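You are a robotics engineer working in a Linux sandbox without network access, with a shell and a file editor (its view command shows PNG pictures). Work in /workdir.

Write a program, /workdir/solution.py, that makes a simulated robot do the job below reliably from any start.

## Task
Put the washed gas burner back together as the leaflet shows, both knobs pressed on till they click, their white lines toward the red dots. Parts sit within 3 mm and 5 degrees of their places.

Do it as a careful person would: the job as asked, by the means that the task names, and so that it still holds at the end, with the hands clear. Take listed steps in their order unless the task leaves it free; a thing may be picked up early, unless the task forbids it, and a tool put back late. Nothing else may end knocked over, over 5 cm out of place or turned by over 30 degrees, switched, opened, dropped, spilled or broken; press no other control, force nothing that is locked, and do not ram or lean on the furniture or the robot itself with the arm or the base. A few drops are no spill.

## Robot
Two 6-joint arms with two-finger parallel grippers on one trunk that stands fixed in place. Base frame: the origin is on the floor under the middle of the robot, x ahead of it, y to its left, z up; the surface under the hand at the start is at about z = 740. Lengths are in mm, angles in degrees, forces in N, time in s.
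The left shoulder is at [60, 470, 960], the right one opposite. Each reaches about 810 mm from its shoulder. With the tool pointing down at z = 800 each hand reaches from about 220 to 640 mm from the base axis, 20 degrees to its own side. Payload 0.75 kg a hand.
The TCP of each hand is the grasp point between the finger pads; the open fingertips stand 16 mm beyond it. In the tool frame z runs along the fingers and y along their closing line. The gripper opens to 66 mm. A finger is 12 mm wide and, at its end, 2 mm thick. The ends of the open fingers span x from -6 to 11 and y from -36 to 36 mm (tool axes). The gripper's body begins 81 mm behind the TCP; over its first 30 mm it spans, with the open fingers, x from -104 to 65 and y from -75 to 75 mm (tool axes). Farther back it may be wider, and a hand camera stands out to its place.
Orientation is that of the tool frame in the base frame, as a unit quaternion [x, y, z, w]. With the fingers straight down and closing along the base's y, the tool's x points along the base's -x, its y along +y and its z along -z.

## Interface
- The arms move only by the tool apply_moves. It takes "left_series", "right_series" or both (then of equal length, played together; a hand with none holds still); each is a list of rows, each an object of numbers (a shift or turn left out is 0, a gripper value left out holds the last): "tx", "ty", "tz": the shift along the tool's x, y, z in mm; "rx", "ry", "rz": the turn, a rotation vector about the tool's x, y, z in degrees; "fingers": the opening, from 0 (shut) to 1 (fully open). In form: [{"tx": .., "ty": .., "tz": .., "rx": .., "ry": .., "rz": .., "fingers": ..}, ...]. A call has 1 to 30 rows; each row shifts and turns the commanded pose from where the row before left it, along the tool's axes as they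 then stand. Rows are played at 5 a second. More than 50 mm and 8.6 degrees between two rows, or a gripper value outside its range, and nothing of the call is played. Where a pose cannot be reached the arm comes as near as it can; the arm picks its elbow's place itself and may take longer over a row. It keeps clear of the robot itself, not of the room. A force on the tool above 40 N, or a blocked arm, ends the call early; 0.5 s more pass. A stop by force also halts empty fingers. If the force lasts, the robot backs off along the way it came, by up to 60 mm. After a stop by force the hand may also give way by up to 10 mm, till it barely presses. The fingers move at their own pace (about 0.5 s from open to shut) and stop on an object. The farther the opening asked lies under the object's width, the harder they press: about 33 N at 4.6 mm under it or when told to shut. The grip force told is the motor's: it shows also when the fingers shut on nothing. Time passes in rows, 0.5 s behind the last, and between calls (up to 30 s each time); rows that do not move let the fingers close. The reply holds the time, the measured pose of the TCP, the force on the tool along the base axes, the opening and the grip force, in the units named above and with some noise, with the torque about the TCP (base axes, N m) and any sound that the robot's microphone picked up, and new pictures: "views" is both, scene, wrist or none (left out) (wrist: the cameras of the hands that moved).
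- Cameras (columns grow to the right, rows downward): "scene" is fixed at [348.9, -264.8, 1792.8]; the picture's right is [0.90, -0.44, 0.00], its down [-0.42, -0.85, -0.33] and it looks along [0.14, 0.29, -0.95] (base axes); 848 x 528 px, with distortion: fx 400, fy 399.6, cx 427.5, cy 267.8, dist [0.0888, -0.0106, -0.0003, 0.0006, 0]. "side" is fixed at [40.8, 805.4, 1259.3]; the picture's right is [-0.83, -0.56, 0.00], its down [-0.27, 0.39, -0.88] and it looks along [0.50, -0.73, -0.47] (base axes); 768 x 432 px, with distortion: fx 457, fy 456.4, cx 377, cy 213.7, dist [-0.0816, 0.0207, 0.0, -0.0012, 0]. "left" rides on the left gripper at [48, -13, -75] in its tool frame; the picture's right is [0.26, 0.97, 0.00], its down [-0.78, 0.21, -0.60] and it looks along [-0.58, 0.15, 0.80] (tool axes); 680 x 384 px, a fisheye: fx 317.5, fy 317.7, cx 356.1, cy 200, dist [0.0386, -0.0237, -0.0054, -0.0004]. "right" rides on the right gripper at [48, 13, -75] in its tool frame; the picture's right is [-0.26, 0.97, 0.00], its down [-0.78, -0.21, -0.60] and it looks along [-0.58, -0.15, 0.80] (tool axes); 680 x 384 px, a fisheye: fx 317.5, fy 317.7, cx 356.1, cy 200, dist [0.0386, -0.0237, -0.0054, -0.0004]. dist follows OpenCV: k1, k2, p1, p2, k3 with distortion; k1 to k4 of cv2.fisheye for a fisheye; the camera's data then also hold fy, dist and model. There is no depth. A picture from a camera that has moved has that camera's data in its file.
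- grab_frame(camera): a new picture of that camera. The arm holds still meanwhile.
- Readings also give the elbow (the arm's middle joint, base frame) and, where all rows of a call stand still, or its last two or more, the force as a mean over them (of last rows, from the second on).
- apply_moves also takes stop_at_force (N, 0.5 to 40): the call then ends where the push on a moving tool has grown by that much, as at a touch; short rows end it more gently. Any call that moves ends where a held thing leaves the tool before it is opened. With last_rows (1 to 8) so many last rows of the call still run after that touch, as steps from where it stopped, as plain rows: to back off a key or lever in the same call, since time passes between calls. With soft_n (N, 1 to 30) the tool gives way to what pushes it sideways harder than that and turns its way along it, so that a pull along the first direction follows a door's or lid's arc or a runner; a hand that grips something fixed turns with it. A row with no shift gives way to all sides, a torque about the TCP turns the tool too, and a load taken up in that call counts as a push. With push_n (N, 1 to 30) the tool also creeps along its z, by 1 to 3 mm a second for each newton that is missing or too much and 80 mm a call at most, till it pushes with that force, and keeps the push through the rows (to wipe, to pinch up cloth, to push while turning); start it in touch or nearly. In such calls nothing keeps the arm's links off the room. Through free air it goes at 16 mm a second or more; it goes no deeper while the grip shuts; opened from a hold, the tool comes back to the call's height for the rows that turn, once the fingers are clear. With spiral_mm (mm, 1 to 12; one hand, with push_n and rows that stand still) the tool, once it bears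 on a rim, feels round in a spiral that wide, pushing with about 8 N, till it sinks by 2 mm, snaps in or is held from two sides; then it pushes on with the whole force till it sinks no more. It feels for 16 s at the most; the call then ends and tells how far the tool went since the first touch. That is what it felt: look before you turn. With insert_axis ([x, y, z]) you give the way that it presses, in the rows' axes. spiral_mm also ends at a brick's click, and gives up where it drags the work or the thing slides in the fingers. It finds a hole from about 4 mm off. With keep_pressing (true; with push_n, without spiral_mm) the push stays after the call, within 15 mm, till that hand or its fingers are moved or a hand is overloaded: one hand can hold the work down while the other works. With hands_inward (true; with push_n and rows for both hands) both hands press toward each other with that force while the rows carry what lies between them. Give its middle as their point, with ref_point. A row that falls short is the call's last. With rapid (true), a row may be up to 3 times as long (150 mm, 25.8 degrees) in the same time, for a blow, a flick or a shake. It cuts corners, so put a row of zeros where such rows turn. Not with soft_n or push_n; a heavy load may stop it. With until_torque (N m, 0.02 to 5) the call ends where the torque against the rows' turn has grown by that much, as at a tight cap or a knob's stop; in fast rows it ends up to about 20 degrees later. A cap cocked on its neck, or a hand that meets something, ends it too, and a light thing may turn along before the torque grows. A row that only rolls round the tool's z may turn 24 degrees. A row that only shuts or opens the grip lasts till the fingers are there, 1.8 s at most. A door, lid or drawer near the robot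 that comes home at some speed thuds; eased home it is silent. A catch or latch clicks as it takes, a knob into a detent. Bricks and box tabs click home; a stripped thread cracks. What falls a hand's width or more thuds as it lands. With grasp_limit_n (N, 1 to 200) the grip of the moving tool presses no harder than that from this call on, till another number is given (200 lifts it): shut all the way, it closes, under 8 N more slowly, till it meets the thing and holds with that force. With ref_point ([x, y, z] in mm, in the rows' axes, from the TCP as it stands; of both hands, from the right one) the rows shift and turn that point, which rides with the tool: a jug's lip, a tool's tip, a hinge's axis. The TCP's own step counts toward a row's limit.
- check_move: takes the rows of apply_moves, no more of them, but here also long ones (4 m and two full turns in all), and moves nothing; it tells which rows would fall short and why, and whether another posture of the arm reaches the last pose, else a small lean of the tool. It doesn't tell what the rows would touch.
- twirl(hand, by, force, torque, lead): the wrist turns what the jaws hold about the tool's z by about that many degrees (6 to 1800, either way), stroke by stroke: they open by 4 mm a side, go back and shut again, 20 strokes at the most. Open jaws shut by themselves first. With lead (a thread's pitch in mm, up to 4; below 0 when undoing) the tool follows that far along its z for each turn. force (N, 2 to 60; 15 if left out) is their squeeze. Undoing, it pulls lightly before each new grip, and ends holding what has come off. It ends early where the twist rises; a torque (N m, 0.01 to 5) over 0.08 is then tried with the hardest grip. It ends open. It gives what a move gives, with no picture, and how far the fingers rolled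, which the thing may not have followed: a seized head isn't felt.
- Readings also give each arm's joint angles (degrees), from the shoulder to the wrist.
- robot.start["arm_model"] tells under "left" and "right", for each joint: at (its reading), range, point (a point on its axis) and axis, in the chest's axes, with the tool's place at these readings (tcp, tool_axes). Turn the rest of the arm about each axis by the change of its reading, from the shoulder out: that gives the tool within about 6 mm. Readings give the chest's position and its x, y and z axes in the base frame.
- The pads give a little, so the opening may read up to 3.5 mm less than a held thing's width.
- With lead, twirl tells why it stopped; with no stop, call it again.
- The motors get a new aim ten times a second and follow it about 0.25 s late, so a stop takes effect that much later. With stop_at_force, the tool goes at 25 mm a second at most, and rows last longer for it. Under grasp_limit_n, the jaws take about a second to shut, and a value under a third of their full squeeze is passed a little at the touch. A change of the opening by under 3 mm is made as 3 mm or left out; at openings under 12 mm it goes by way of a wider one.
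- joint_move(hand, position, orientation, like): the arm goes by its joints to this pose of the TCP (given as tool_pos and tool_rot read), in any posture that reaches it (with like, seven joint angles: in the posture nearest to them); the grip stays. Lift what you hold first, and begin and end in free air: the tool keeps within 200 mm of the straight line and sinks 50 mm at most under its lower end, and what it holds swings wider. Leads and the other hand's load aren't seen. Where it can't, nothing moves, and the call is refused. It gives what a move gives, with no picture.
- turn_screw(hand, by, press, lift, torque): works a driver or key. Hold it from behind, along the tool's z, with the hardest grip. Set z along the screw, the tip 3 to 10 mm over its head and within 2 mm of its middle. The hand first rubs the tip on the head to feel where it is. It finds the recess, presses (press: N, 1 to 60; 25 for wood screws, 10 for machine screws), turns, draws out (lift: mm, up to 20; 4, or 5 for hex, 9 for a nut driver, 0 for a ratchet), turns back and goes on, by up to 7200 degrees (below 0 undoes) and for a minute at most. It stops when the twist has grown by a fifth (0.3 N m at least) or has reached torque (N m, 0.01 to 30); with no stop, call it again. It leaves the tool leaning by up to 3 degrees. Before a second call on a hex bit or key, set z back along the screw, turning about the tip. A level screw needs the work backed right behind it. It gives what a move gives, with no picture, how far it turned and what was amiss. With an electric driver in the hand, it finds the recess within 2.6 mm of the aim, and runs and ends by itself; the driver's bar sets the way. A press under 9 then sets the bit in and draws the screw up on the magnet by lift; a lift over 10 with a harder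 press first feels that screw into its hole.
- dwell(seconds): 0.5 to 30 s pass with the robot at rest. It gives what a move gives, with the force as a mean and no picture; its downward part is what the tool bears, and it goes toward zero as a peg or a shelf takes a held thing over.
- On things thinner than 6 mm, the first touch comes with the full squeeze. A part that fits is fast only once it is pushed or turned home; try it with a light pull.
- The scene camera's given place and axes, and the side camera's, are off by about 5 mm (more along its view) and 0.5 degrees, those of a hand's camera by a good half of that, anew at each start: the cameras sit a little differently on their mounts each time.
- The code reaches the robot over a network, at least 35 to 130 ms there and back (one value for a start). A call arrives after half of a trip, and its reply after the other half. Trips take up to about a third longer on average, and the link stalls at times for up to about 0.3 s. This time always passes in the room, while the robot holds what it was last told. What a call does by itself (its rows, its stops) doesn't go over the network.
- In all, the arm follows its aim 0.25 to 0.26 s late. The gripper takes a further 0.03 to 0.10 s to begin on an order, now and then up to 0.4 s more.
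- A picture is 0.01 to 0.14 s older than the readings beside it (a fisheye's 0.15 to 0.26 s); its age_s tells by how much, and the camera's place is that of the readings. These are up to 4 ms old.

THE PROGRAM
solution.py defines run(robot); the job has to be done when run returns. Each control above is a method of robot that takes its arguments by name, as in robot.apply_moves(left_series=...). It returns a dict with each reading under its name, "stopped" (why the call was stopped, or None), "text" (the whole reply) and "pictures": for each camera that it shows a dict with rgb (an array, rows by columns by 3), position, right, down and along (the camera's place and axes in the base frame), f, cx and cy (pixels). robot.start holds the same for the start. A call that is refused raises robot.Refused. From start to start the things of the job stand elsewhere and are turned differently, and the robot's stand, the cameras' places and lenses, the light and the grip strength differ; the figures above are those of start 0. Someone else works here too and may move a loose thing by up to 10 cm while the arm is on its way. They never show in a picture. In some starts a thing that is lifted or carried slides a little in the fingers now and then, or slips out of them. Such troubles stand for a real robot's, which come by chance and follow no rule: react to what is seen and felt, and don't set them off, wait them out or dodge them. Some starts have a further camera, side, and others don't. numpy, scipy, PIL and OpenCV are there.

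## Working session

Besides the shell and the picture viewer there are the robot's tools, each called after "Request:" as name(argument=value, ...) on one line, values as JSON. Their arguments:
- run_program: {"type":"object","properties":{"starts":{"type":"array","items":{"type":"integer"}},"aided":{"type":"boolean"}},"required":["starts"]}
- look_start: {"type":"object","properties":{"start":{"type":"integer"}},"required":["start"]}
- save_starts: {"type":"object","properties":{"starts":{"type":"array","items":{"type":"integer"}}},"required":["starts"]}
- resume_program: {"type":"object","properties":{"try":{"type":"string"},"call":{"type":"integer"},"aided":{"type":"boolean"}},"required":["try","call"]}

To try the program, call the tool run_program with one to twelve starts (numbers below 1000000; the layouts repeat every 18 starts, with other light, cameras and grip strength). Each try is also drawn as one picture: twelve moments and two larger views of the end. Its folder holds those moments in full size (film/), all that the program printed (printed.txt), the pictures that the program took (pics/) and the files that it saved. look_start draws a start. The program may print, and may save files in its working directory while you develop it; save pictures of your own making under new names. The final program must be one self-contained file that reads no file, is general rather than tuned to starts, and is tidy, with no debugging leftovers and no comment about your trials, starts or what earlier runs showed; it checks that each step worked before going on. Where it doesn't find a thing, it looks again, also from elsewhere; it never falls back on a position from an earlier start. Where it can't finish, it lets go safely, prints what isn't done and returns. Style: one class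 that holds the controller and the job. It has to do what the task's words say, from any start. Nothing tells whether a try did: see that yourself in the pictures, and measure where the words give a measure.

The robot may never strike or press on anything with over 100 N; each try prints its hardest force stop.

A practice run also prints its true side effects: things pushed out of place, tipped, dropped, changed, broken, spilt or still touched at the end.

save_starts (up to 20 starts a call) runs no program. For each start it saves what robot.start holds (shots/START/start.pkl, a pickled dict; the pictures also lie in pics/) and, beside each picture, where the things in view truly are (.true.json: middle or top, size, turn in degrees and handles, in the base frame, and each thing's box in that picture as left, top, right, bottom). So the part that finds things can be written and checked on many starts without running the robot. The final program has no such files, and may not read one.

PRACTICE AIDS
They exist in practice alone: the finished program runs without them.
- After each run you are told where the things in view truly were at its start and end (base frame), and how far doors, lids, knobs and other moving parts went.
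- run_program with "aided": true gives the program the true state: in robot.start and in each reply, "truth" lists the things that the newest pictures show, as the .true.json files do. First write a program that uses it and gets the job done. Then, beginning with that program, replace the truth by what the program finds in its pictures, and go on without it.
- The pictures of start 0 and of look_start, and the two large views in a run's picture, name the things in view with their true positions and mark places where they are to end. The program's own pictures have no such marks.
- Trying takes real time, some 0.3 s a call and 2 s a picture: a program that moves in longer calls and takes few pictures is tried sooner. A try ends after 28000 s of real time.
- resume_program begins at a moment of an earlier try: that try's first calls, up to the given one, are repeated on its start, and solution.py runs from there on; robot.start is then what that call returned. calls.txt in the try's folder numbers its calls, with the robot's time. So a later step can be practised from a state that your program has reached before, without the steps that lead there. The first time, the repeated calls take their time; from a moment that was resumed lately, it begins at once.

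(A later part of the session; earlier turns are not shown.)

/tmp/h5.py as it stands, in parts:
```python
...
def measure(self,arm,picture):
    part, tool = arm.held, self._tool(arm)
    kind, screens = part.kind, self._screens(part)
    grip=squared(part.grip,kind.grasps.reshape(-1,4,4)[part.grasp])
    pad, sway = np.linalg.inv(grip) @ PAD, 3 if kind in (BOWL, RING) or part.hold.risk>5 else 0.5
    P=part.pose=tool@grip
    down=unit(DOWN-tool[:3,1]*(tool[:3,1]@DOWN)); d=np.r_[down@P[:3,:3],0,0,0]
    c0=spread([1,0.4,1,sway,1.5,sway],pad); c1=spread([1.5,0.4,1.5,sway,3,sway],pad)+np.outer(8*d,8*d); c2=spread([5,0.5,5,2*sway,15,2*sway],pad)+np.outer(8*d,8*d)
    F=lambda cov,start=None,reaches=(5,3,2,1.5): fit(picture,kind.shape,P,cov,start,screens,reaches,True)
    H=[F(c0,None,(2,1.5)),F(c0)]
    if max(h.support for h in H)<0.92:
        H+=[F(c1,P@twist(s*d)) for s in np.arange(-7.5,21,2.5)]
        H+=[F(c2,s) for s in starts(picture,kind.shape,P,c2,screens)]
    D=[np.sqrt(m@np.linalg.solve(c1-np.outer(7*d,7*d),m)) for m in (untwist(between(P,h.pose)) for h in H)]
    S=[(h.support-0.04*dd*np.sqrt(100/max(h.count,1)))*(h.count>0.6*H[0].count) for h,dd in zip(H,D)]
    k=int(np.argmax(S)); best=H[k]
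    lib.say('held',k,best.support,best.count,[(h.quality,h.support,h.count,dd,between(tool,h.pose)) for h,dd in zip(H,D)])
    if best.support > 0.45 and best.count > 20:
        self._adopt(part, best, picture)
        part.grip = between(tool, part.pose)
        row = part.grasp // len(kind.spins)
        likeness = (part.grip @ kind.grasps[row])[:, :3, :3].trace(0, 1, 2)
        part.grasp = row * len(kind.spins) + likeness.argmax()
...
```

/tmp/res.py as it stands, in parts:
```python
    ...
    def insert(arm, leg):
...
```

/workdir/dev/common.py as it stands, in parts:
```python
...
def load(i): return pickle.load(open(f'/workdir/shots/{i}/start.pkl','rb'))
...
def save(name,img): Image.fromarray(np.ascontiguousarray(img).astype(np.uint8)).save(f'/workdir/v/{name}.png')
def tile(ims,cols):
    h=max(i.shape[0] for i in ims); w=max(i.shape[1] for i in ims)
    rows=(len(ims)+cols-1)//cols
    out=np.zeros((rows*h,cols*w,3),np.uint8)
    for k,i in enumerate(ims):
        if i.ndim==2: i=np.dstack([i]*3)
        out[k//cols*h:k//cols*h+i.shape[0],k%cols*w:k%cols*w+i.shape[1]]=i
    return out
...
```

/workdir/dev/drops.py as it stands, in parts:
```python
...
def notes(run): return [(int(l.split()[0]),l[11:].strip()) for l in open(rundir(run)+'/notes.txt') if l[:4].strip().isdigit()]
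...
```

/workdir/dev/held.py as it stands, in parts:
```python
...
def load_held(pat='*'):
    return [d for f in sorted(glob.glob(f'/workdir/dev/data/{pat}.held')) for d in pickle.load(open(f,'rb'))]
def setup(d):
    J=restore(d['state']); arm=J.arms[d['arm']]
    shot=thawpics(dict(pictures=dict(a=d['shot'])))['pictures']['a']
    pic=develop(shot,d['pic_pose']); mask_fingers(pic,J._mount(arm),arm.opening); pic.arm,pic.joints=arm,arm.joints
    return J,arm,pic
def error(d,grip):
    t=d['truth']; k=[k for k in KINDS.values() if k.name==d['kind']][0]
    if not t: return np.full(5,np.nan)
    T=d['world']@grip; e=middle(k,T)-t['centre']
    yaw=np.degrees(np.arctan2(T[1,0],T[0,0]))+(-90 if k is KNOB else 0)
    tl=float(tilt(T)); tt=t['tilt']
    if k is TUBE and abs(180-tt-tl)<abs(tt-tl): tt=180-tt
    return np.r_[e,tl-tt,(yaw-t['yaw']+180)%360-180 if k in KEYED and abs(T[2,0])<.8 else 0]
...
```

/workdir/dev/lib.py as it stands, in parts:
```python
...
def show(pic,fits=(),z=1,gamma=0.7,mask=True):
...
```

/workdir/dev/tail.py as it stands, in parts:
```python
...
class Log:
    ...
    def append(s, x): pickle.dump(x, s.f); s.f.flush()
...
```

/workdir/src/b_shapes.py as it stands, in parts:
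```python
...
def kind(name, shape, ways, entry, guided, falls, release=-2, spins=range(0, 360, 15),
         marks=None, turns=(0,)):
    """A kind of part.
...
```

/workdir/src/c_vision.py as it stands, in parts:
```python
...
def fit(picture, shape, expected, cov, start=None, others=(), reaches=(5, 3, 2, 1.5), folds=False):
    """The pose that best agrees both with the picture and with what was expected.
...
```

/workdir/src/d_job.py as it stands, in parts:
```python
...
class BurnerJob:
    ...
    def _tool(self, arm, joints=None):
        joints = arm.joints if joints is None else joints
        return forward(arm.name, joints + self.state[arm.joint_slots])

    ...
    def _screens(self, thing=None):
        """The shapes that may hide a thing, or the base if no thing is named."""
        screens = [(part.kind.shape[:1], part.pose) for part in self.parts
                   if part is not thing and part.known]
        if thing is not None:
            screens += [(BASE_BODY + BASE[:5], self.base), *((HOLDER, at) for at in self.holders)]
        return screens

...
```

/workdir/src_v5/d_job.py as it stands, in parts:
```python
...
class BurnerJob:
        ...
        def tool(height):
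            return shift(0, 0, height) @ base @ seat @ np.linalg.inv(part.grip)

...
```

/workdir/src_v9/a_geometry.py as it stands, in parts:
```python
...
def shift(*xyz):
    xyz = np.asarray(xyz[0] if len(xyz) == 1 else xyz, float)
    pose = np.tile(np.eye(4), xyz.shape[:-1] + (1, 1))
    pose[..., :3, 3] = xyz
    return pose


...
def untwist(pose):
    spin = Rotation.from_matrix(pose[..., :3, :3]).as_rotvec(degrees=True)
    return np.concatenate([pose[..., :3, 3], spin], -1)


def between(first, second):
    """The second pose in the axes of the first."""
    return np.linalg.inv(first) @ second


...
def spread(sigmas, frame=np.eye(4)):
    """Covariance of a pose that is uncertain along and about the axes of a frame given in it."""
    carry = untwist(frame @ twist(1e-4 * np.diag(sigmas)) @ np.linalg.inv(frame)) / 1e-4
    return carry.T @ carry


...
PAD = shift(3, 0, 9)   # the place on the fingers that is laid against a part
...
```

View /workdir/v/f.png

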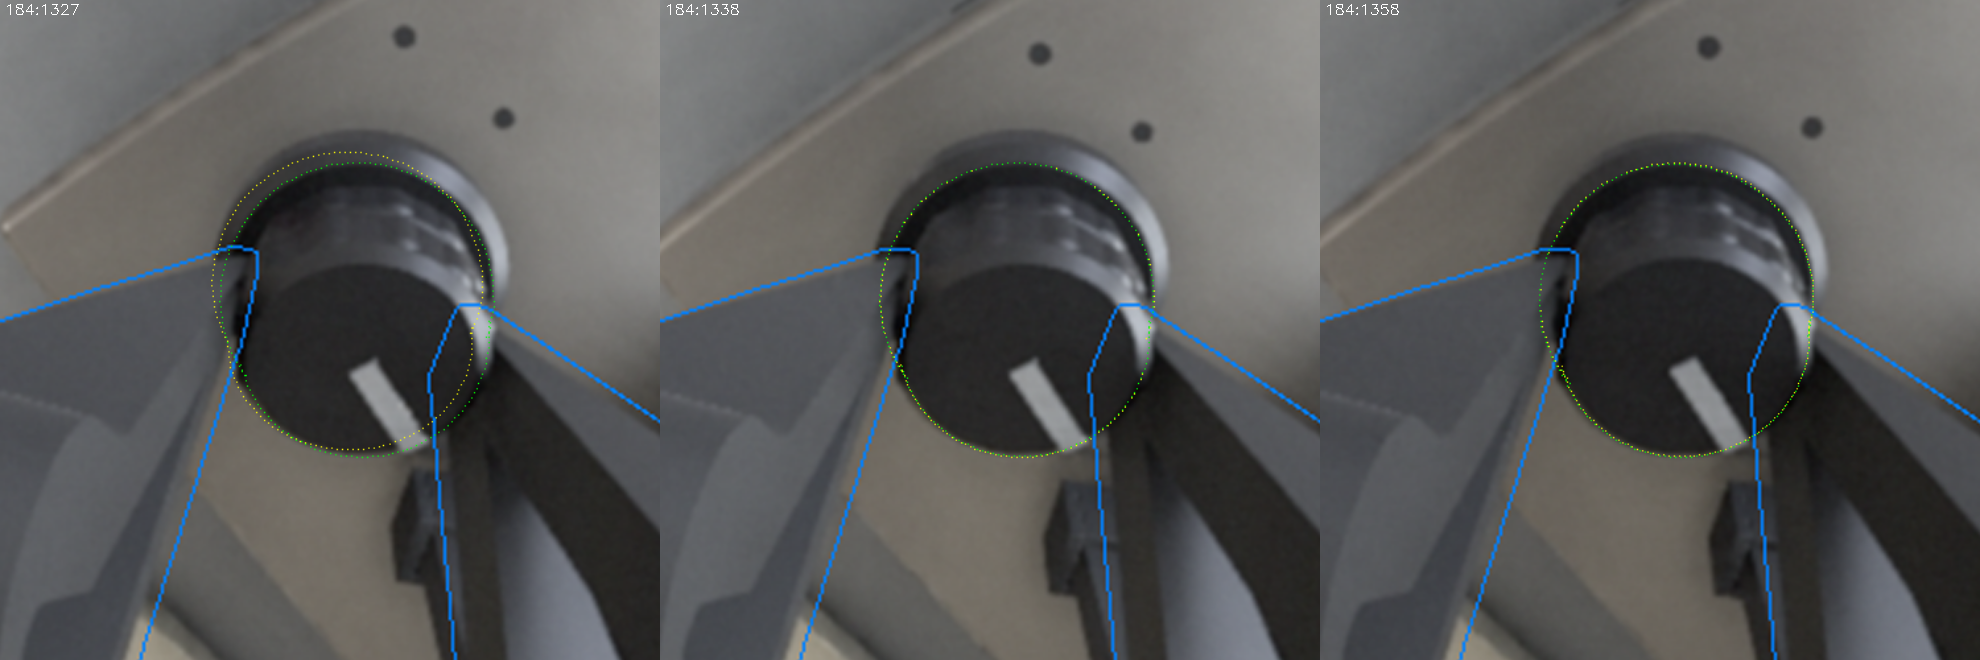

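```bash
cd /workdir/dev; cat > /tmp/k1.py <<'E'
import sys; sys.path.insert(0,'/workdir/dev'); sys.path.insert(0,'/tmp')
from held import *
from h4 import squared
R=pickle.load(open('/tmp/held_b.pkl','rb'))
x=[x for x in R if x['run'].endswith('184') and x['n']==1327][0]
d=[d for d in load_held(x['run']) if d['n']==1327][0]
J,arm,pic=setup(d); p=arm.held; tool=J._tool(arm); kind=p.kind
P=tool@x['before']; pad=np.linalg.inv(x['before'])@PAD
print(error(d,x['before']), 'opening',arm.opening)
cov=spread([1.5,1,1.5,.5,3,.5],pad); sc=J._screens(p)
out=[]
for a in np.arange(-6,6.1,1.5):
  for b in np.arange(-6,6.1,1.5):
    s=tool@shift(a,0,b)@x['before']
    f=fit(pic,kind.shape,s,cov,None,sc,(2,1.5),True)
    out.append((f.support,f.quality,a,b,f))
out.sort(key=lambda t:-t[0])
for o in out[:8]: print(np.round(o[:4],2),error(d,between(tool,o[4].pose)).round(1),untwist(np.linalg.inv(PAD)@between(tool,o[4].pose)@np.linalg.inv(x['before'])@PAD).round(1))
ims=[]
for o in out[:3]:
    im=show(pic,[o[4]],4); ims.append(cv2.resize(im[220:940,1060:1780].copy(),(660,660)))
save('f',tile(ims,3))
E
python /tmp/k1.py; ./n 021_start184 1300 1360 2>/dev/null | cut -c1-200 | head -70
```

```text
[ 5.2  -4.13 -6.72 -4.84  0.55] opening 28.5
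[ 0.82  0.81  4.5  -4.5 ] [ 2.4 -1.1  0.2 -1.   0.7] [ 4.   0.2 -6.6 -0.   3.9  0. ]
[ 0.82  0.8   4.5  -6.  ] [ 2.2 -1.   0.7 -1.2  0.7] [ 4.2  0.1 -7.1 -0.   3.7  0. ]
[ 0.8   0.79  6.   -6.  ] [ 2.2 -1.   0.8 -1.7  0.7] [ 4.4  0.1 -7.2  0.   3.2  0. ]
[ 0.61  0.6   3.   -6.  ] [ 3.1 -2.2 -1.4 -7.   0.5] [ 3.6 -0.2 -5.1  0.1 -2.4  0. ]
[ 0.6   0.59  3.   -4.5 ] [ 3.2 -2.2 -2.  -7.2  0.5] [ 3.5 -0.1 -4.5  0.1 -2.7  0. ]
[ 0.58  0.56  4.5  -3.  ] [ 2.7 -1.3 -2.4 -1.3  0.7] [ 3.5  0.3 -4.   0.   3.6  0. ]
[0.53 0.49 0.   1.5 ] [ 4.7 -4.1 -7.9 -4.1  0.6] [ 0.1 -0.3  1.2  0.   0.8  0. ]
[ 0.51  0.43 -3.    4.5 ] [  7.6  -5.6 -11.6  -5.7   0.5] [-2.9  0.6  4.6 -0.  -0.9  0. ]
1301 1760 held 0.74 0.97 60 [ 0.89 -0.84 -2.79 -3.13 -3.28 0.02] opening 28.50
1301 1760 MOVE knob _put left 1.40 117 0.00 q [ -5.97 23.95 109.51 -1.59 49.39 -57.4 ]
1304 1770 base left 0.98 111 [-0.02 0.18 0.2 0.03 -0.01 0.01]
1304 1770 held 0.89 0.89 82 [-0.25 0.18 -0.46 0.1 -0.27 -0.01] opening 28.50
1306 1772 creep [-1.24 2.74 37.41] stalled 0.00 push 3.20
1307 1773 creep [-1.91 3.38 33.73] stalled 0.00 push 1.60
1308 1774 creep [-1.92 4.01 29.87] stalled 0.00 push 0.90
1309 1775 creep [-0.7 1.44 26.29] stalled 0.00 push 1.10
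1310 1776 creep [ 0.05 0.65 24.99] stalled 1.05 push 1.70
1311 1776 creep [-0.08 0.1 22.58] stalled 0.43 push 2.90
1312 1777 creep [ 0.17 -0.02 20.58] stalled 0.44 push 2.90
1313 1778 creep [ 0.16 -0.35 17.94] stalled 0.00 push 8.10
1314 1779 creep [ 0.35 -0.55 17.75] stalled 2.71 push 11.30
1315 1780 creep [ 0.58 -0.64 17.71] stalled 5.65 push 16.50
1316 1780 creep [ 0.7 -0.67 17.63] stalled 8.53 push 18.30
1317 1781 creep [ 0.73 -0.71 17.63] stalled 11.54 push 21.20
1318 1782 creep [ 0.87 -0.87 17.53] stalled 14.38 push 22.80
1319 1783 creep [ 1.36 -1.52 16.53] stalled 15.88 push 24.50
1320 1784 creep [ 1.57 -1.65 16.15] stalled 18.32 push 26.00
1321 1784 creep [ 2.51 -2.59 13.88] stalled 17.92 push 28.30
1322 1785 creep [ 3.2 -3.05 11.88] stalled 17.91 push 25.50
1323 1786 creep [ 3.7 -3.76 10.39] stalled 18.68 push 26.20
1324 1787 creep [ 3.79 -3.86 10.25] stalled 21.47 push 28.70
1325 1788 creep [ 3.92 -4.01 10.06] stalled 24.17 push 35.50
1325 1788 inserted 0 [0. 0.] [ 3.85 -4.08 -1.94 -0.97 -0.44 0.14] False
1327 1790 base left 0.99 104 [ 0.33 -0.06 0.48 0.04 -0.05 -0.03]
1327 1790 held 0.57 0.78 86 [-1.31 1.37 2.76 0.58 0.97 -0.03] opening 28.50
1329 1792 creep [-0.09 0.05 39.44] stalled 0.00 push 1.00
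1330 1793 creep [ 0.18 -0.23 38.46] stalled 1.53 push 2.40
1331 1794 creep [ 0.85 -1.15 35.43] stalled 0.00 push 3.20
1332 1795 creep [-0.17 0.12 31.34] stalled 0.00 push 2.50
1333 1795 creep [-0.3 0.36 29.27] stalled 0.00 push 2.50
1334 1796 creep [-0.17 0.11 26.76] stalled 0.00 push 2.30
1335 1797 creep [-0.06 0.2 22.76] stalled 0.00 push 5.90
1336 1798 creep [-0.07 0.12 22.67] stalled 2.87 push 10.50
1336 1798 inserted 1 [0. 0.] [-0.06 0.12 10.67 0.05 -0.14 -0.03] False
1338 1799 base left 0.92 104 [ 0.71 -0.6 0.56 0. -0.09 -0.1 ]
1338 1799 held 0.74 0.74 86 [-0.02 -0.02 0.14 -0.25 -0.12 0.02] opening 28.50
1340 1802 creep [-1.46 1.74 37.45] stalled 0.00 push 2.60
1341 1803 creep [-1.65 1.87 32.94] stalled 0.00 push -0.60
1342 1804 creep [-1.62 2.15 31.34] stalled 0.59 push 0.80
1343 1804 creep [-1.39 1.64 27.23] stalled 0.00 push -0.30
1344 1805 creep [-0.88 0.68 24.32] stalled 0.00 push 1.50
1345 1806 creep [-0.4 0.18 22.02] stalled 0.00 push 1.80
1346 1807 creep [ 0.65 -1.28 19.5 ] stalled 0.00 push 2.80
1347 1808 creep [ 1.11 -1.11 17.65] stalled 0.23 push 2.80
1348 1808 creep [ 0.49 -1.05 14.94] stalled 0.00 push 2.50
1349 1809 creep [ 0.75 -0.75 13.89] stalled 1.43 push 6.00
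1350 1810 creep [ 0.64 -0.83 12.95] stalled 3.02 push 12.30
1351 1811 creep [ 0.75 -0.86 12.87] stalled 5.89 push 15.70
1352 1812 creep [ 0.82 -0.87 12.85] stalled 8.86 push 16.70
1353 1812 creep [ 0.85 -0.9 12.85] stalled 11.87 push 20.30
1354 1813 creep [ 0.91 -0.89 12.85] stalled 14.87 push 21.10
1355 1814 creep [ 1.01 -1. 12.75] stalled 17.71 push 26.20
1356 1815 creep [ 1.08 -1.11 12.67] stalled 20.59 push 31.00
1356 1815 inserted 2 [ 0.75 -1. ] [ 1.8 -2.14 0.67 -0.43 -0.52 -0.17] False
1358 1816 base left 0.99 104 [ 0.16 0.08 0.2 0.01 -0.02 -0. ]
1358 1816 held 0.73 0.88 82 [ 3.23 -0.88 -0.37 -4.65 -6.1 -0.3 ] opening 28.50
1360 1820 creep [-0.66 1.4 39.28] stalled 0.00 push 2.90
```

View /workdir/v/f.png

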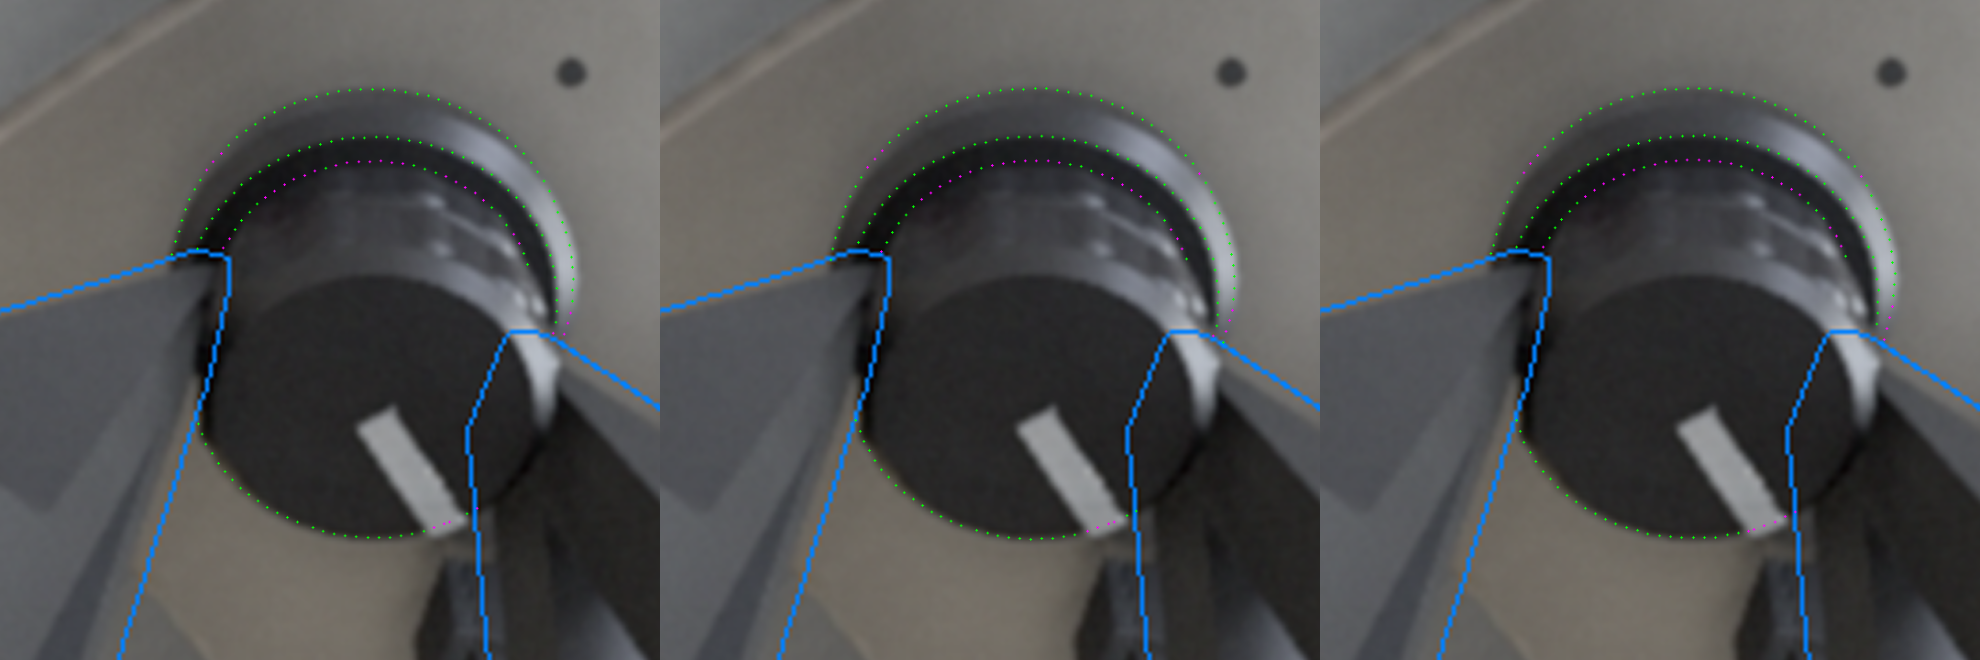

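```bash
cd /workdir/dev; ./n 021_start184 1360 1420 2>/dev/null | cut -c1-200 | head -50; cat > /tmp/kn.py <<'E'
import sys; sys.path.insert(0,'/workdir/dev')
import glob,os,subprocess
for d in sorted(glob.glob('/workdir/runs/0[12]*')+glob.glob('/workdir/tries/*')): print(d)
E
python /tmp/kn.py | tail -30; cat n
```

```text
1360 1820 creep [-0.66 1.4 39.28] stalled 0.00 push 2.90
1361 1820 creep [-0.5 1.14 36.82] stalled 0.00 push 2.10
1362 1821 creep [-0.2 0.73 34.01] stalled 0.00 push 1.90
1363 1822 creep [-0.8 1.93 28.09] stalled 0.00 push 0.90
1364 1823 creep [-0.76 1.88 26.68] stalled 0.89 push 0.90
1365 1824 creep [-0.64 1.67 23.29] stalled 0.00 push 3.10
1366 1824 creep [ 0.99 -0.28 22.78] stalled 2.24 push 5.80
1366 1824 inserted 3 [-1. -1.] [-0.03 -1.28 10.78 0.65 0.43 0.12] False
1368 1826 base left 0.98 117 [ 0. -0.15 0.08 -0.01 -0. -0.01]
1368 1826 held 0.82 0.82 82 [ 0.08 0.11 -0.23 -0.17 -0.29 0. ] opening 28.50
1368 1826 MOVE knob _set_down left 5.26 117 0.00 q [-52.2 50.84 47.32 -4.4 96.49 -6.5 ]
1371 1835 held 0.45 1.00 84 [-3.65 1.3 -2.91 3.75 4.52 0.07] opening 28.50
1372 1836 creep [-4.83 3.63 11.06] stalled 0.00 push 2.80
1373 1837 creep [-3.26 2.78 7.35] stalled 0.00 push 2.50
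1374 1838 creep [-2.26 0.93 4.2 ] stalled 0.00 push 2.90
1375 1839 creep [-0.26 0.26 3.43] stalled 1.85 push 5.60
1376 1840 creep [0.01 0.15 3.37] stalled 4.75 push 10.30
1381 1846 tray 1.00 216 [16.26 -0.92]
1381 1846 measure knob 1.00 66 [492.84 380.87 743.93] -1.14 0.07 [ 0.64 -0.15 -0.12]
1381 1846 measure knob 0.82 33 [465.99 470.52 742.61] 0.05 0.13 [ 1.07 -0.62 -0.19]
1381 1846 TRUTH [486.0, 386.0, 756.0] tilt 0 yaw -105.00 est [492.83 380.88 755.93] 0.07 [-0. 0. 1.]
1381 1846 MOVE knob _pick left 0.88 117 0.00 q [-15.37 42.61 67.82 6.21 90.21 23.3 ]
1383 1850 measure knob 0.97 95 [492.3 380.99 743.32] -15.79 0.19 [-0.54 0.11 -0.61]
1385 1853 creep [ 0.17 0.04 21.86] stalled 0.00 push 3.20
1386 1854 creep [ 0.23 -0.18 18.71] stalled 0.00 push 3.70
1387 1854 creep [-0.16 -0.11 15.52] stalled 0.00 push 3.00
1388 1855 creep [ 0.11 0.24 12.88] stalled 0.00 push 3.30
1389 1856 creep [-0.48 0.24 9.64] stalled 0.00 push 1.80
1390 1857 creep [-0.69 0.1 6.48] stalled 0.00 push 3.10
1391 1858 creep [-0.89 0.31 2.69] stalled 0.00 push 3.20
1392 1858 creep [-1.49 0.04 -0.45] stalled 0.00 push 3.60
1393 1860 closed 28.50 30.50
1395 1861 held 0.98 0.98 81 [ 0.49 -0.4 -0.71 -0.35 -0.6 -0. ] opening 28.50
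1395 1861 MOVE knob _put left 1.09 117 0.00 q [-10.53 31.16 96.26 -1.81 54.89 50.6 ]
1398 1870 base left 0.98 112 [-0.02 -0.02 0.14 0.01 -0.01 -0.01]
1398 1870 held 0.38 0.86 81 [ 0.48 -0.23 -3.87 -0.84 -2.5 0.05] opening 28.50
1400 1872 creep [-0.24 0.76 39.81] stalled 0.00 push 2.20
1401 1873 creep [-1.23 2.14 36.51] stalled 0.00 push 3.10
1402 1874 creep [-1.2 2.02 32.88] stalled 0.00 push 2.90
1403 1875 creep [-1.52 2.2 28.01] stalled 0.00 push 1.20
1404 1876 creep [-0.75 1.28 24.74] stalled 0.00 push 0.90
1405 1876 creep [ 0.12 0.36 21.89] stalled 0.00 push 2.30
1406 1877 creep [ 0.22 0.14 20.17] stalled 0.42 push 1.90
1407 1878 creep [ 0.41 -0.05 18.02] stalled 0.20 push 2.50
1408 1879 creep [ 0.28 -0.3 16.66] stalled 1.16 push 8.50
1409 1880 creep [ 0.69 -0.6 16.19] stalled 3.46 push 13.50
1410 1881 creep [ 0.82 -0.46 14.59] stalled 4.05 push 16.00
1411 1881 creep [ 0.87 -0.53 14.42] stalled 6.80 push 18.80
1412 1882 creep [ 0.89 -0.57 14.19] stalled 9.45 push 19.40
1413 1883 creep [ 0.97 -0.74 13.97] stalled 12.12 push 22.40
/workdir/runs/018_start4
/workdir/runs/018_start5
/workdir/runs/019_start0
/workdir/runs/019_start12
/workdir/runs/019_start13
/workdir/runs/019_start2
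/workdir/runs/019_start3
/workdir/runs/019_start5
/workdir/runs/019_start7
/workdir/runs/019_start9
/workdir/runs/020_start1
/workdir/runs/020_start10
/workdir/runs/020_start11
/workdir/runs/020_start13
/workdir/runs/020_start14
/workdir/runs/020_start15
/workdir/runs/020_start16
/workdir/runs/020_start4
/workdir/runs/020_start6
/workdir/runs/020_start8
/workdir/runs/021_start180
/workdir/runs/021_start182
/workdir/runs/021_start183
/workdir/runs/021_start184
/workdir/runs/021_start185
/workdir/runs/021_start187
/workdir/runs/021_start189
/workdir/runs/021_start192
/workdir/runs/021_start195
/workdir/runs/021_start197
#!/bin/bash
# dev/n RUN [from to]
d=$(ls -d /workdir/runs/${1} /workdir/runs/${1}_* 2>/dev/null | tail -1); grep -v "^ *File\|^    [a-z~^]\| move \|!! \['stops so far[^']*'\]" $d/notes.txt | awk -v a=${2:-0} -v b=${3:-99999} '$1>=a && $1<=b' | sed 's/  */ /g' | cut -c1-170
```

```bash
cd /workdir; python - <<'E'
import glob,re
for d in sorted(glob.glob('runs/019*')+glob.glob('runs/02*')):
    try: L=open(d+'/notes.txt').read().splitlines()
    except: continue
    on=False; cre=[]; out=[]
    for l in L:
        if 'MOVE' in l: on='knob _put' in l; cre=[]
        if not on: continue
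        m=re.search(r'creep \[(.*?)\] stalled (\S+) push (\S+)',l)
        if m: cre.append((*map(float,m.group(1).split()),float(m.group(3))))
        if 'inserted' in l and cre:
            out.append(f"[{'OK ' if 'True' in l else 'no '} h={cre[-1][2]-12:.1f} xy={cre[-1][0]:.1f},{cre[-1][1]:.1f} F={max(c[3] for c in cre):.0f} firststall={next((c[2]-12 for c in cre if c[3]>7.5),float('nan')):.1f}]"); cre=[]
    print(d[5:],' '.join(out))
E
```

```text
019_start0 
019_start12 [OK  h=-13.8 xy=1.4,-0.1 F=21 firststall=-12.6] [OK  h=-13.5 xy=0.7,-0.5 F=20 firststall=-12.0]
019_start13 
019_start2 [OK  h=-14.1 xy=1.2,-0.9 F=26 firststall=-12.3] [OK  h=-13.8 xy=1.7,0.0 F=19 firststall=-12.0]
019_start3 [OK  h=-11.7 xy=0.8,-0.7 F=24 firststall=-10.3] [no  h=-0.1 xy=0.3,-0.7 F=13 firststall=-0.1] [no  h=-1.3 xy=-0.2,-0.2 F=11 firststall=-1.3] [no  h=-8.6 xy=-0.4,-1.4 F=30 firststall=-7.9] [no  h=-1.7 xy=-0.2,-1.0 F=10 firststall=-1.7] [OK  h=-13.4 xy=0.3,-2.0 F=20 firststall=-12.3]
019_start5 
019_start7 [no  h=-2.5 xy=1.3,0.0 F=6 firststall=nan] [OK  h=-14.4 xy=1.4,0.4 F=17 firststall=-13.3] [OK  h=-13.1 xy=0.9,0.3 F=21 firststall=-12.0]
019_start9 [OK  h=-12.3 xy=0.6,-2.3 F=23 firststall=-10.6] [OK  h=-12.6 xy=1.1,-0.0 F=20 firststall=-11.4]
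020_start1 [OK  h=-1.5 xy=-0.1,0.9 F=15 firststall=-0.3] [OK  h=-3.7 xy=-0.6,13.6 F=26 firststall=4.1] [OK  h=-0.5 xy=0.7,-0.1 F=17 firststall=0.6]
020_start10 [OK  h=1.1 xy=2.1,1.7 F=19 firststall=1.9] [OK  h=-3.0 xy=1.7,-0.6 F=23 firststall=0.2]
020_start11 
020_start13 [OK  h=-1.4 xy=2.0,-1.9 F=28 firststall=1.1] [no  h=11.4 xy=-0.2,-0.1 F=11 firststall=11.4] [OK  h=-2.1 xy=0.6,-0.7 F=23 firststall=-0.0]
020_start14 [no  h=10.1 xy=0.4,-0.5 F=13 firststall=10.1] [no  h=10.2 xy=0.8,-0.7 F=12 firststall=10.2] [OK  h=-1.4 xy=1.4,-0.9 F=14 firststall=-0.5]
020_start15 
020_start16 [OK  h=-0.8 xy=1.0,-0.4 F=22 firststall=-0.3] [OK  h=-1.6 xy=0.2,0.1 F=17 firststall=-0.1]
020_start4 
020_start6 [OK  h=-0.6 xy=0.0,-1.6 F=20 firststall=1.8] [OK  h=-0.4 xy=-0.6,-1.1 F=16 firststall=1.4]
020_start8 [OK  h=-1.9 xy=1.4,0.3 F=25 firststall=-0.4]
021_start180 [OK  h=-3.1 xy=2.4,-1.3 F=26 firststall=-0.2] [OK  h=1.2 xy=1.1,-0.4 F=18 firststall=6.4]
021_start182 [OK  h=-2.1 xy=2.1,-1.1 F=26 firststall=-0.6] [OK  h=-1.7 xy=0.9,1.1 F=16 firststall=-0.4]
021_start183 [no  h=11.5 xy=0.4,-1.2 F=11 firststall=11.5] [OK  h=-2.1 xy=0.3,-1.6 F=25 firststall=0.3] [no  h=10.4 xy=0.7,-0.0 F=14 firststall=10.4] [OK  h=-1.6 xy=0.7,-0.1 F=18 firststall=-0.0]
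021_start184 [no  h=-1.9 xy=3.9,-4.0 F=36 firststall=5.9] [no  h=10.7 xy=-0.1,0.1 F=10 firststall=10.7] [no  h=0.7 xy=1.1,-1.1 F=31 firststall=0.9] [no  h=10.8 xy=1.0,-0.3 F=6 firststall=nan] [OK  h=-1.2 xy=0.5,-0.2 F=22 firststall=4.7] [OK  h=-2.9 xy=1.6,-0.4 F=17 firststall=-1.8]
021_start185 [OK  h=-1.1 xy=1.2,-1.2 F=15 firststall=0.2] [OK  h=-0.6 xy=0.4,-0.4 F=19 firststall=0.9]
021_start187 [OK  h=-1.7 xy=0.5,-0.1 F=18 firststall=-0.1] [OK  h=-1.3 xy=0.3,0.1 F=19 firststall=0.2]
021_start189 [OK  h=-1.8 xy=1.1,-2.0 F=20 firststall=-0.4] [OK  h=-3.5 xy=1.5,-0.8 F=22 firststall=-0.6]
021_start192 [OK  h=-2.4 xy=1.4,-0.5 F=17 firststall=-1.2] [OK  h=0.1 xy=0.6,0.1 F=22 firststall=1.6]
021_start195 
021_start197 [OK  h=-1.6 xy=1.9,-1.3 F=27 firststall=-0.1] [OK  h=-1.8 xy=1.5,-0.5 F=28 firststall=-0.8]
```

```bash
cd /workdir/dev; sed -e 's/H+=\[F(c1,P@twist(s\*d)) for s in np.arange(-7.5,21,2.5)\]/e=np.r_[np.cross(down,tool[:3,1])@P[:3,:3],0,0,0]; H+=[F(c1,P@twist(s*d+t*e)) for s in np.arange(-7.5,21,2.5) for t in (-3.5,0,3.5)]/' -e "s/run('b'/run('c'/" /tmp/h5.py > /tmp/h6.py; grep -n "3.5" /tmp/h6.py; time python /tmp/h6.py | cut -c1-150
```

```text
28:        e=np.r_[np.cross(down,tool[:3,1])@P[:3,:3],0,0,0]; H+=[F(c1,P@twist(s*d+t*e)) for s in np.arange(-7.5,21,2.5) for t in (-3.5,0,3.5)]
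burner cap 51 near 36 rms near [0.91 1.2  0.93 1.37 0.  ] all [0.91 1.22 0.93 1.4  0.  ] bad 1 near 1
    rt1 497 3 257 N [-1.4 -3.1  0.2 -0.7  0. ] moved [ 0.  -0.1  0.  -0.  -0.1  0. ] [11, 0.65, 100]
burner crown 43 near 26 rms near [0.67 0.47 1.07 1.36 0.  ] all [0.82 0.62 0.89 1.15 0.  ] bad 1 near 1
    189 401 2 122 N [ 1.  -0.5  4.7  0.9  0. ] moved [-1.3 -0.2 -5.9  0.1 -0.4 -0. ] [4, 0.5, 24]
burner head 40 near 26 rms near [0.42 0.65 1.   0.52 0.  ] all [0.46 0.73 1.01 0.58 0.  ] bad 0 near 0
drip bowl 42 near 28 rms near [0.55 0.68 0.63 0.49 0.  ] all [0.58 0.94 0.77 0.45 0.  ] bad 0 near 0
flame ring 43 near 26 rms near [0.42 0.54 0.65 0.51 0.  ] all [1.06 0.99 0.74 0.5  0.  ] bad 0 near 0
knob 139 near 77 rms near [0.59 1.14 0.84 1.24 0.99] all [ 0.88  1.04  1.26  1.23 23.64] bad 15 near 1
    rt1 1039 0 317   [-1.1 -0.9 -0.3 -0.2 78.7] moved [-0.1  0.2  0.6  0.   0.8  0.1] [16, 0.78, 185]
    rt1 1042 1 317   [  1.   -0.8  -0.6  -1.4 119.8] moved [-0.2 -0.3  1.  -0.   0.4 -0.2] [1, 0.83, 178]
    rt1 1063 0 128   [-0.4 -1.1 -0.4  2.1  9.6] moved [ -2.1  -0.5  -1.3  19.3  -1.4 120.3] [10, 0.87, 167]
    t10 886 0 569   [  1.2  -0.4  -0.9  -0.8 -55.8] moved [-0.1  0.   0.2  0.  -0.5  0. ] [0, 1.0, 94]
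    t10 889 1 569   [ -0.7   0.6  -1.7   0.8 -85. ] moved [ 0.  -0.2 -0.   0.2  0.2  0.1] [40, 0.94, 93]
    t10 910 0 111   [  3.4   1.   -4.9  -2.  104. ] moved [   1.3    0.5    3.3    3.1   -2.  -123. ] [5, 0.85, 157]
    t13 881 1 190 N [-0.5 -0.7  3.2  4.3  3.9] moved [ 0.3 -0.3 -1.3 -1.6 -2.4 -3.2] [5, 0.8, 173]
    t14 988 0 506   [  -0.1    1.4    1.1   -0.1 -114.4] moved [ 0.8  0.2 -1.2  0.1  0.8 -0.2] [2, 0.79, 135]
    t14 991 1 506   [ 4.1 -2.1 -0.6  0.5 42.4] moved [ 0.   0.   0.  -0.   0.1  0.1] [13, 0.92, 136]
    t14 1014 2 506   [ 3.8 -2.1 -1.3 -0.2 31.1] moved [-0.   0.2  0.   0.  -0.  -0. ] [1, 0.88, 134]
    t14 1034 0 42   [-2.6 -0.3 -0.3 -1.6 31.8] moved [ 2.  -0.7  0.2  0.4  0.8 -0.2] [11, 0.9, 128]
    182 810 0 474   [  0.1   0.2  -0.4   0.4 -86.3] moved [-1.8 -0.1 -0.5 -0.1 -0.9 -0.2] [1, 0.96, 146]
    182 813 1 474   [  -1.1   -0.6   -0.7    0.3 -106. ] moved [-0.1  0.   0.1  0.1  0.3  0.2] [0, 0.93, 144]
    182 835 0 81   [ 1.5  1.  -6.4 -3.  14.6] moved [ -4.1  -0.5   7.7   8.2  -2.7 -40.5] [20, 0.85, 136]
    182 839 1 81   [ 1.6 -2.6 -7.6 -2.6 -0.7] moved [-0.  -0.1  0.7  0.1 -0.8 -0.2] [1, 0.84, 134]
mixer tube 94 near 55 rms near [0.59 0.68 1.18 1.16 0.  ] all [0.78 1.17 1.13 0.99 0.  ] bad 2 near 2
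    t14 243 1 294 N [0.7 1.9 4.2 2.6 0. ] moved [ 1.5 -0.4 -3.6 -0.   3.2 -0. ] [39, 0.89, 66]
    t14 256 2 294 N [1.1 1.4 4.4 2.9 0. ] moved [ 0.2  0.1 -0.3  0.  -0.4  0. ] [7, 0.91, 67]
pan prong 280 near 116 rms near [1.02 0.93 1.76 1.15 0.99] all [1.33 1.61 2.03 1.1  1.02] bad 15 near 9
    t10 838 3 153 N [ 1.7  1.1 -4.4  0.7 -0.5] moved [-2.5  0.3  3.1  0.3 -2.5  0.8] [20, 0.84, 221]
    t14 536 3 154 N [-1.6 -1.3 -4.3 -1.  -0.7] moved [ 2.5  0.   2.3  0.1  1.7 -0.1] [17, 0.76, 211]
    t14 870 2 5 N [-1.9  0.4  4.  -0.8  1. ] moved [-0.2 -0.1 -3.4  0.3 -0.7  0.1] [5, 0.88, 126]
    183 633 2 5 N [-0.6 -2.1  3.7  0.8  0.3] moved [-0.7  0.1 -3.6 -0.4  2.1 -0.6] [10, 0.9, 125]
    184 591 1 117   [-2.2  4.1 -1.1  2.1 -4.3] moved [ 0.4  0.3 -0.2  0.3 -0.9  0.2] [0, 0.97, 153]
    184 953 0 174   [-2.4  2.5  7.6  3.7 -2.8] moved [-0.1 -0.4 -3.  -0.8 -3.8  2.3] [40, 0.79, 204]
    184 1248 0 4   [-3.1  6.   3.8 -0.9  0. ] moved [ 3.2 -0.3  0.8 -0.1 -0.5 -0. ] [2, 0.92, 149]
    184 1251 1 4 N [ 0.4  0.   3.6 -0.7 -0.4] moved [-0.2  0.   0.1  0.2  0.1  0.2] [1, 0.96, 118]
    185 1213 0 127   [-0.2  2.5  6.6 -1.7  0.7] moved [ 0.5  0.  -4.  -0.3 -2.6  0.3] [3, 0.9, 147]
    187 396 0 155   [ 3.   0.4 10.4  2.2 -2.3] moved [ 2.6 -0.5  5.8  0.2  6.7 -0.5] [39, 0.71, 178]
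    187 800 1 46 N [-1.  -0.5  6.3 -2.1 -0.1] moved [-1.   0.2 -2.8  0.4 -0.7  0. ] [10, 0.84, 132]
    187 815 2 46 N [-0.4  0.4  4.6 -0.6 -0.1] moved [ 0.2 -0.   0.8  0.1 -0.2 -0.2] [16, 0.92, 106]
    192 644 2 4 N [ 0.  -0.6  3.5 -0.5  0.4] moved [ 0.3 -0.  -1.4 -0.5 -1.1 -0.3] [9, 0.88, 118]
    197 606 0 168   [-2.7 -7.9 -0.5 -1.  -1.1] moved [-0.4  0.1  1.3  0.3 -0.6 -0.3] [1, 0.94, 304]
    197 622 2 168 N [-0.5 -0.  -4.3  3.7 -0. ] moved [-3.5 -0.1  1.9 -0.5 -4.9  0.4] [20, 0.94, 180]
real	7m35.484s
user	12m9.818s
sys	0m3.798s
```

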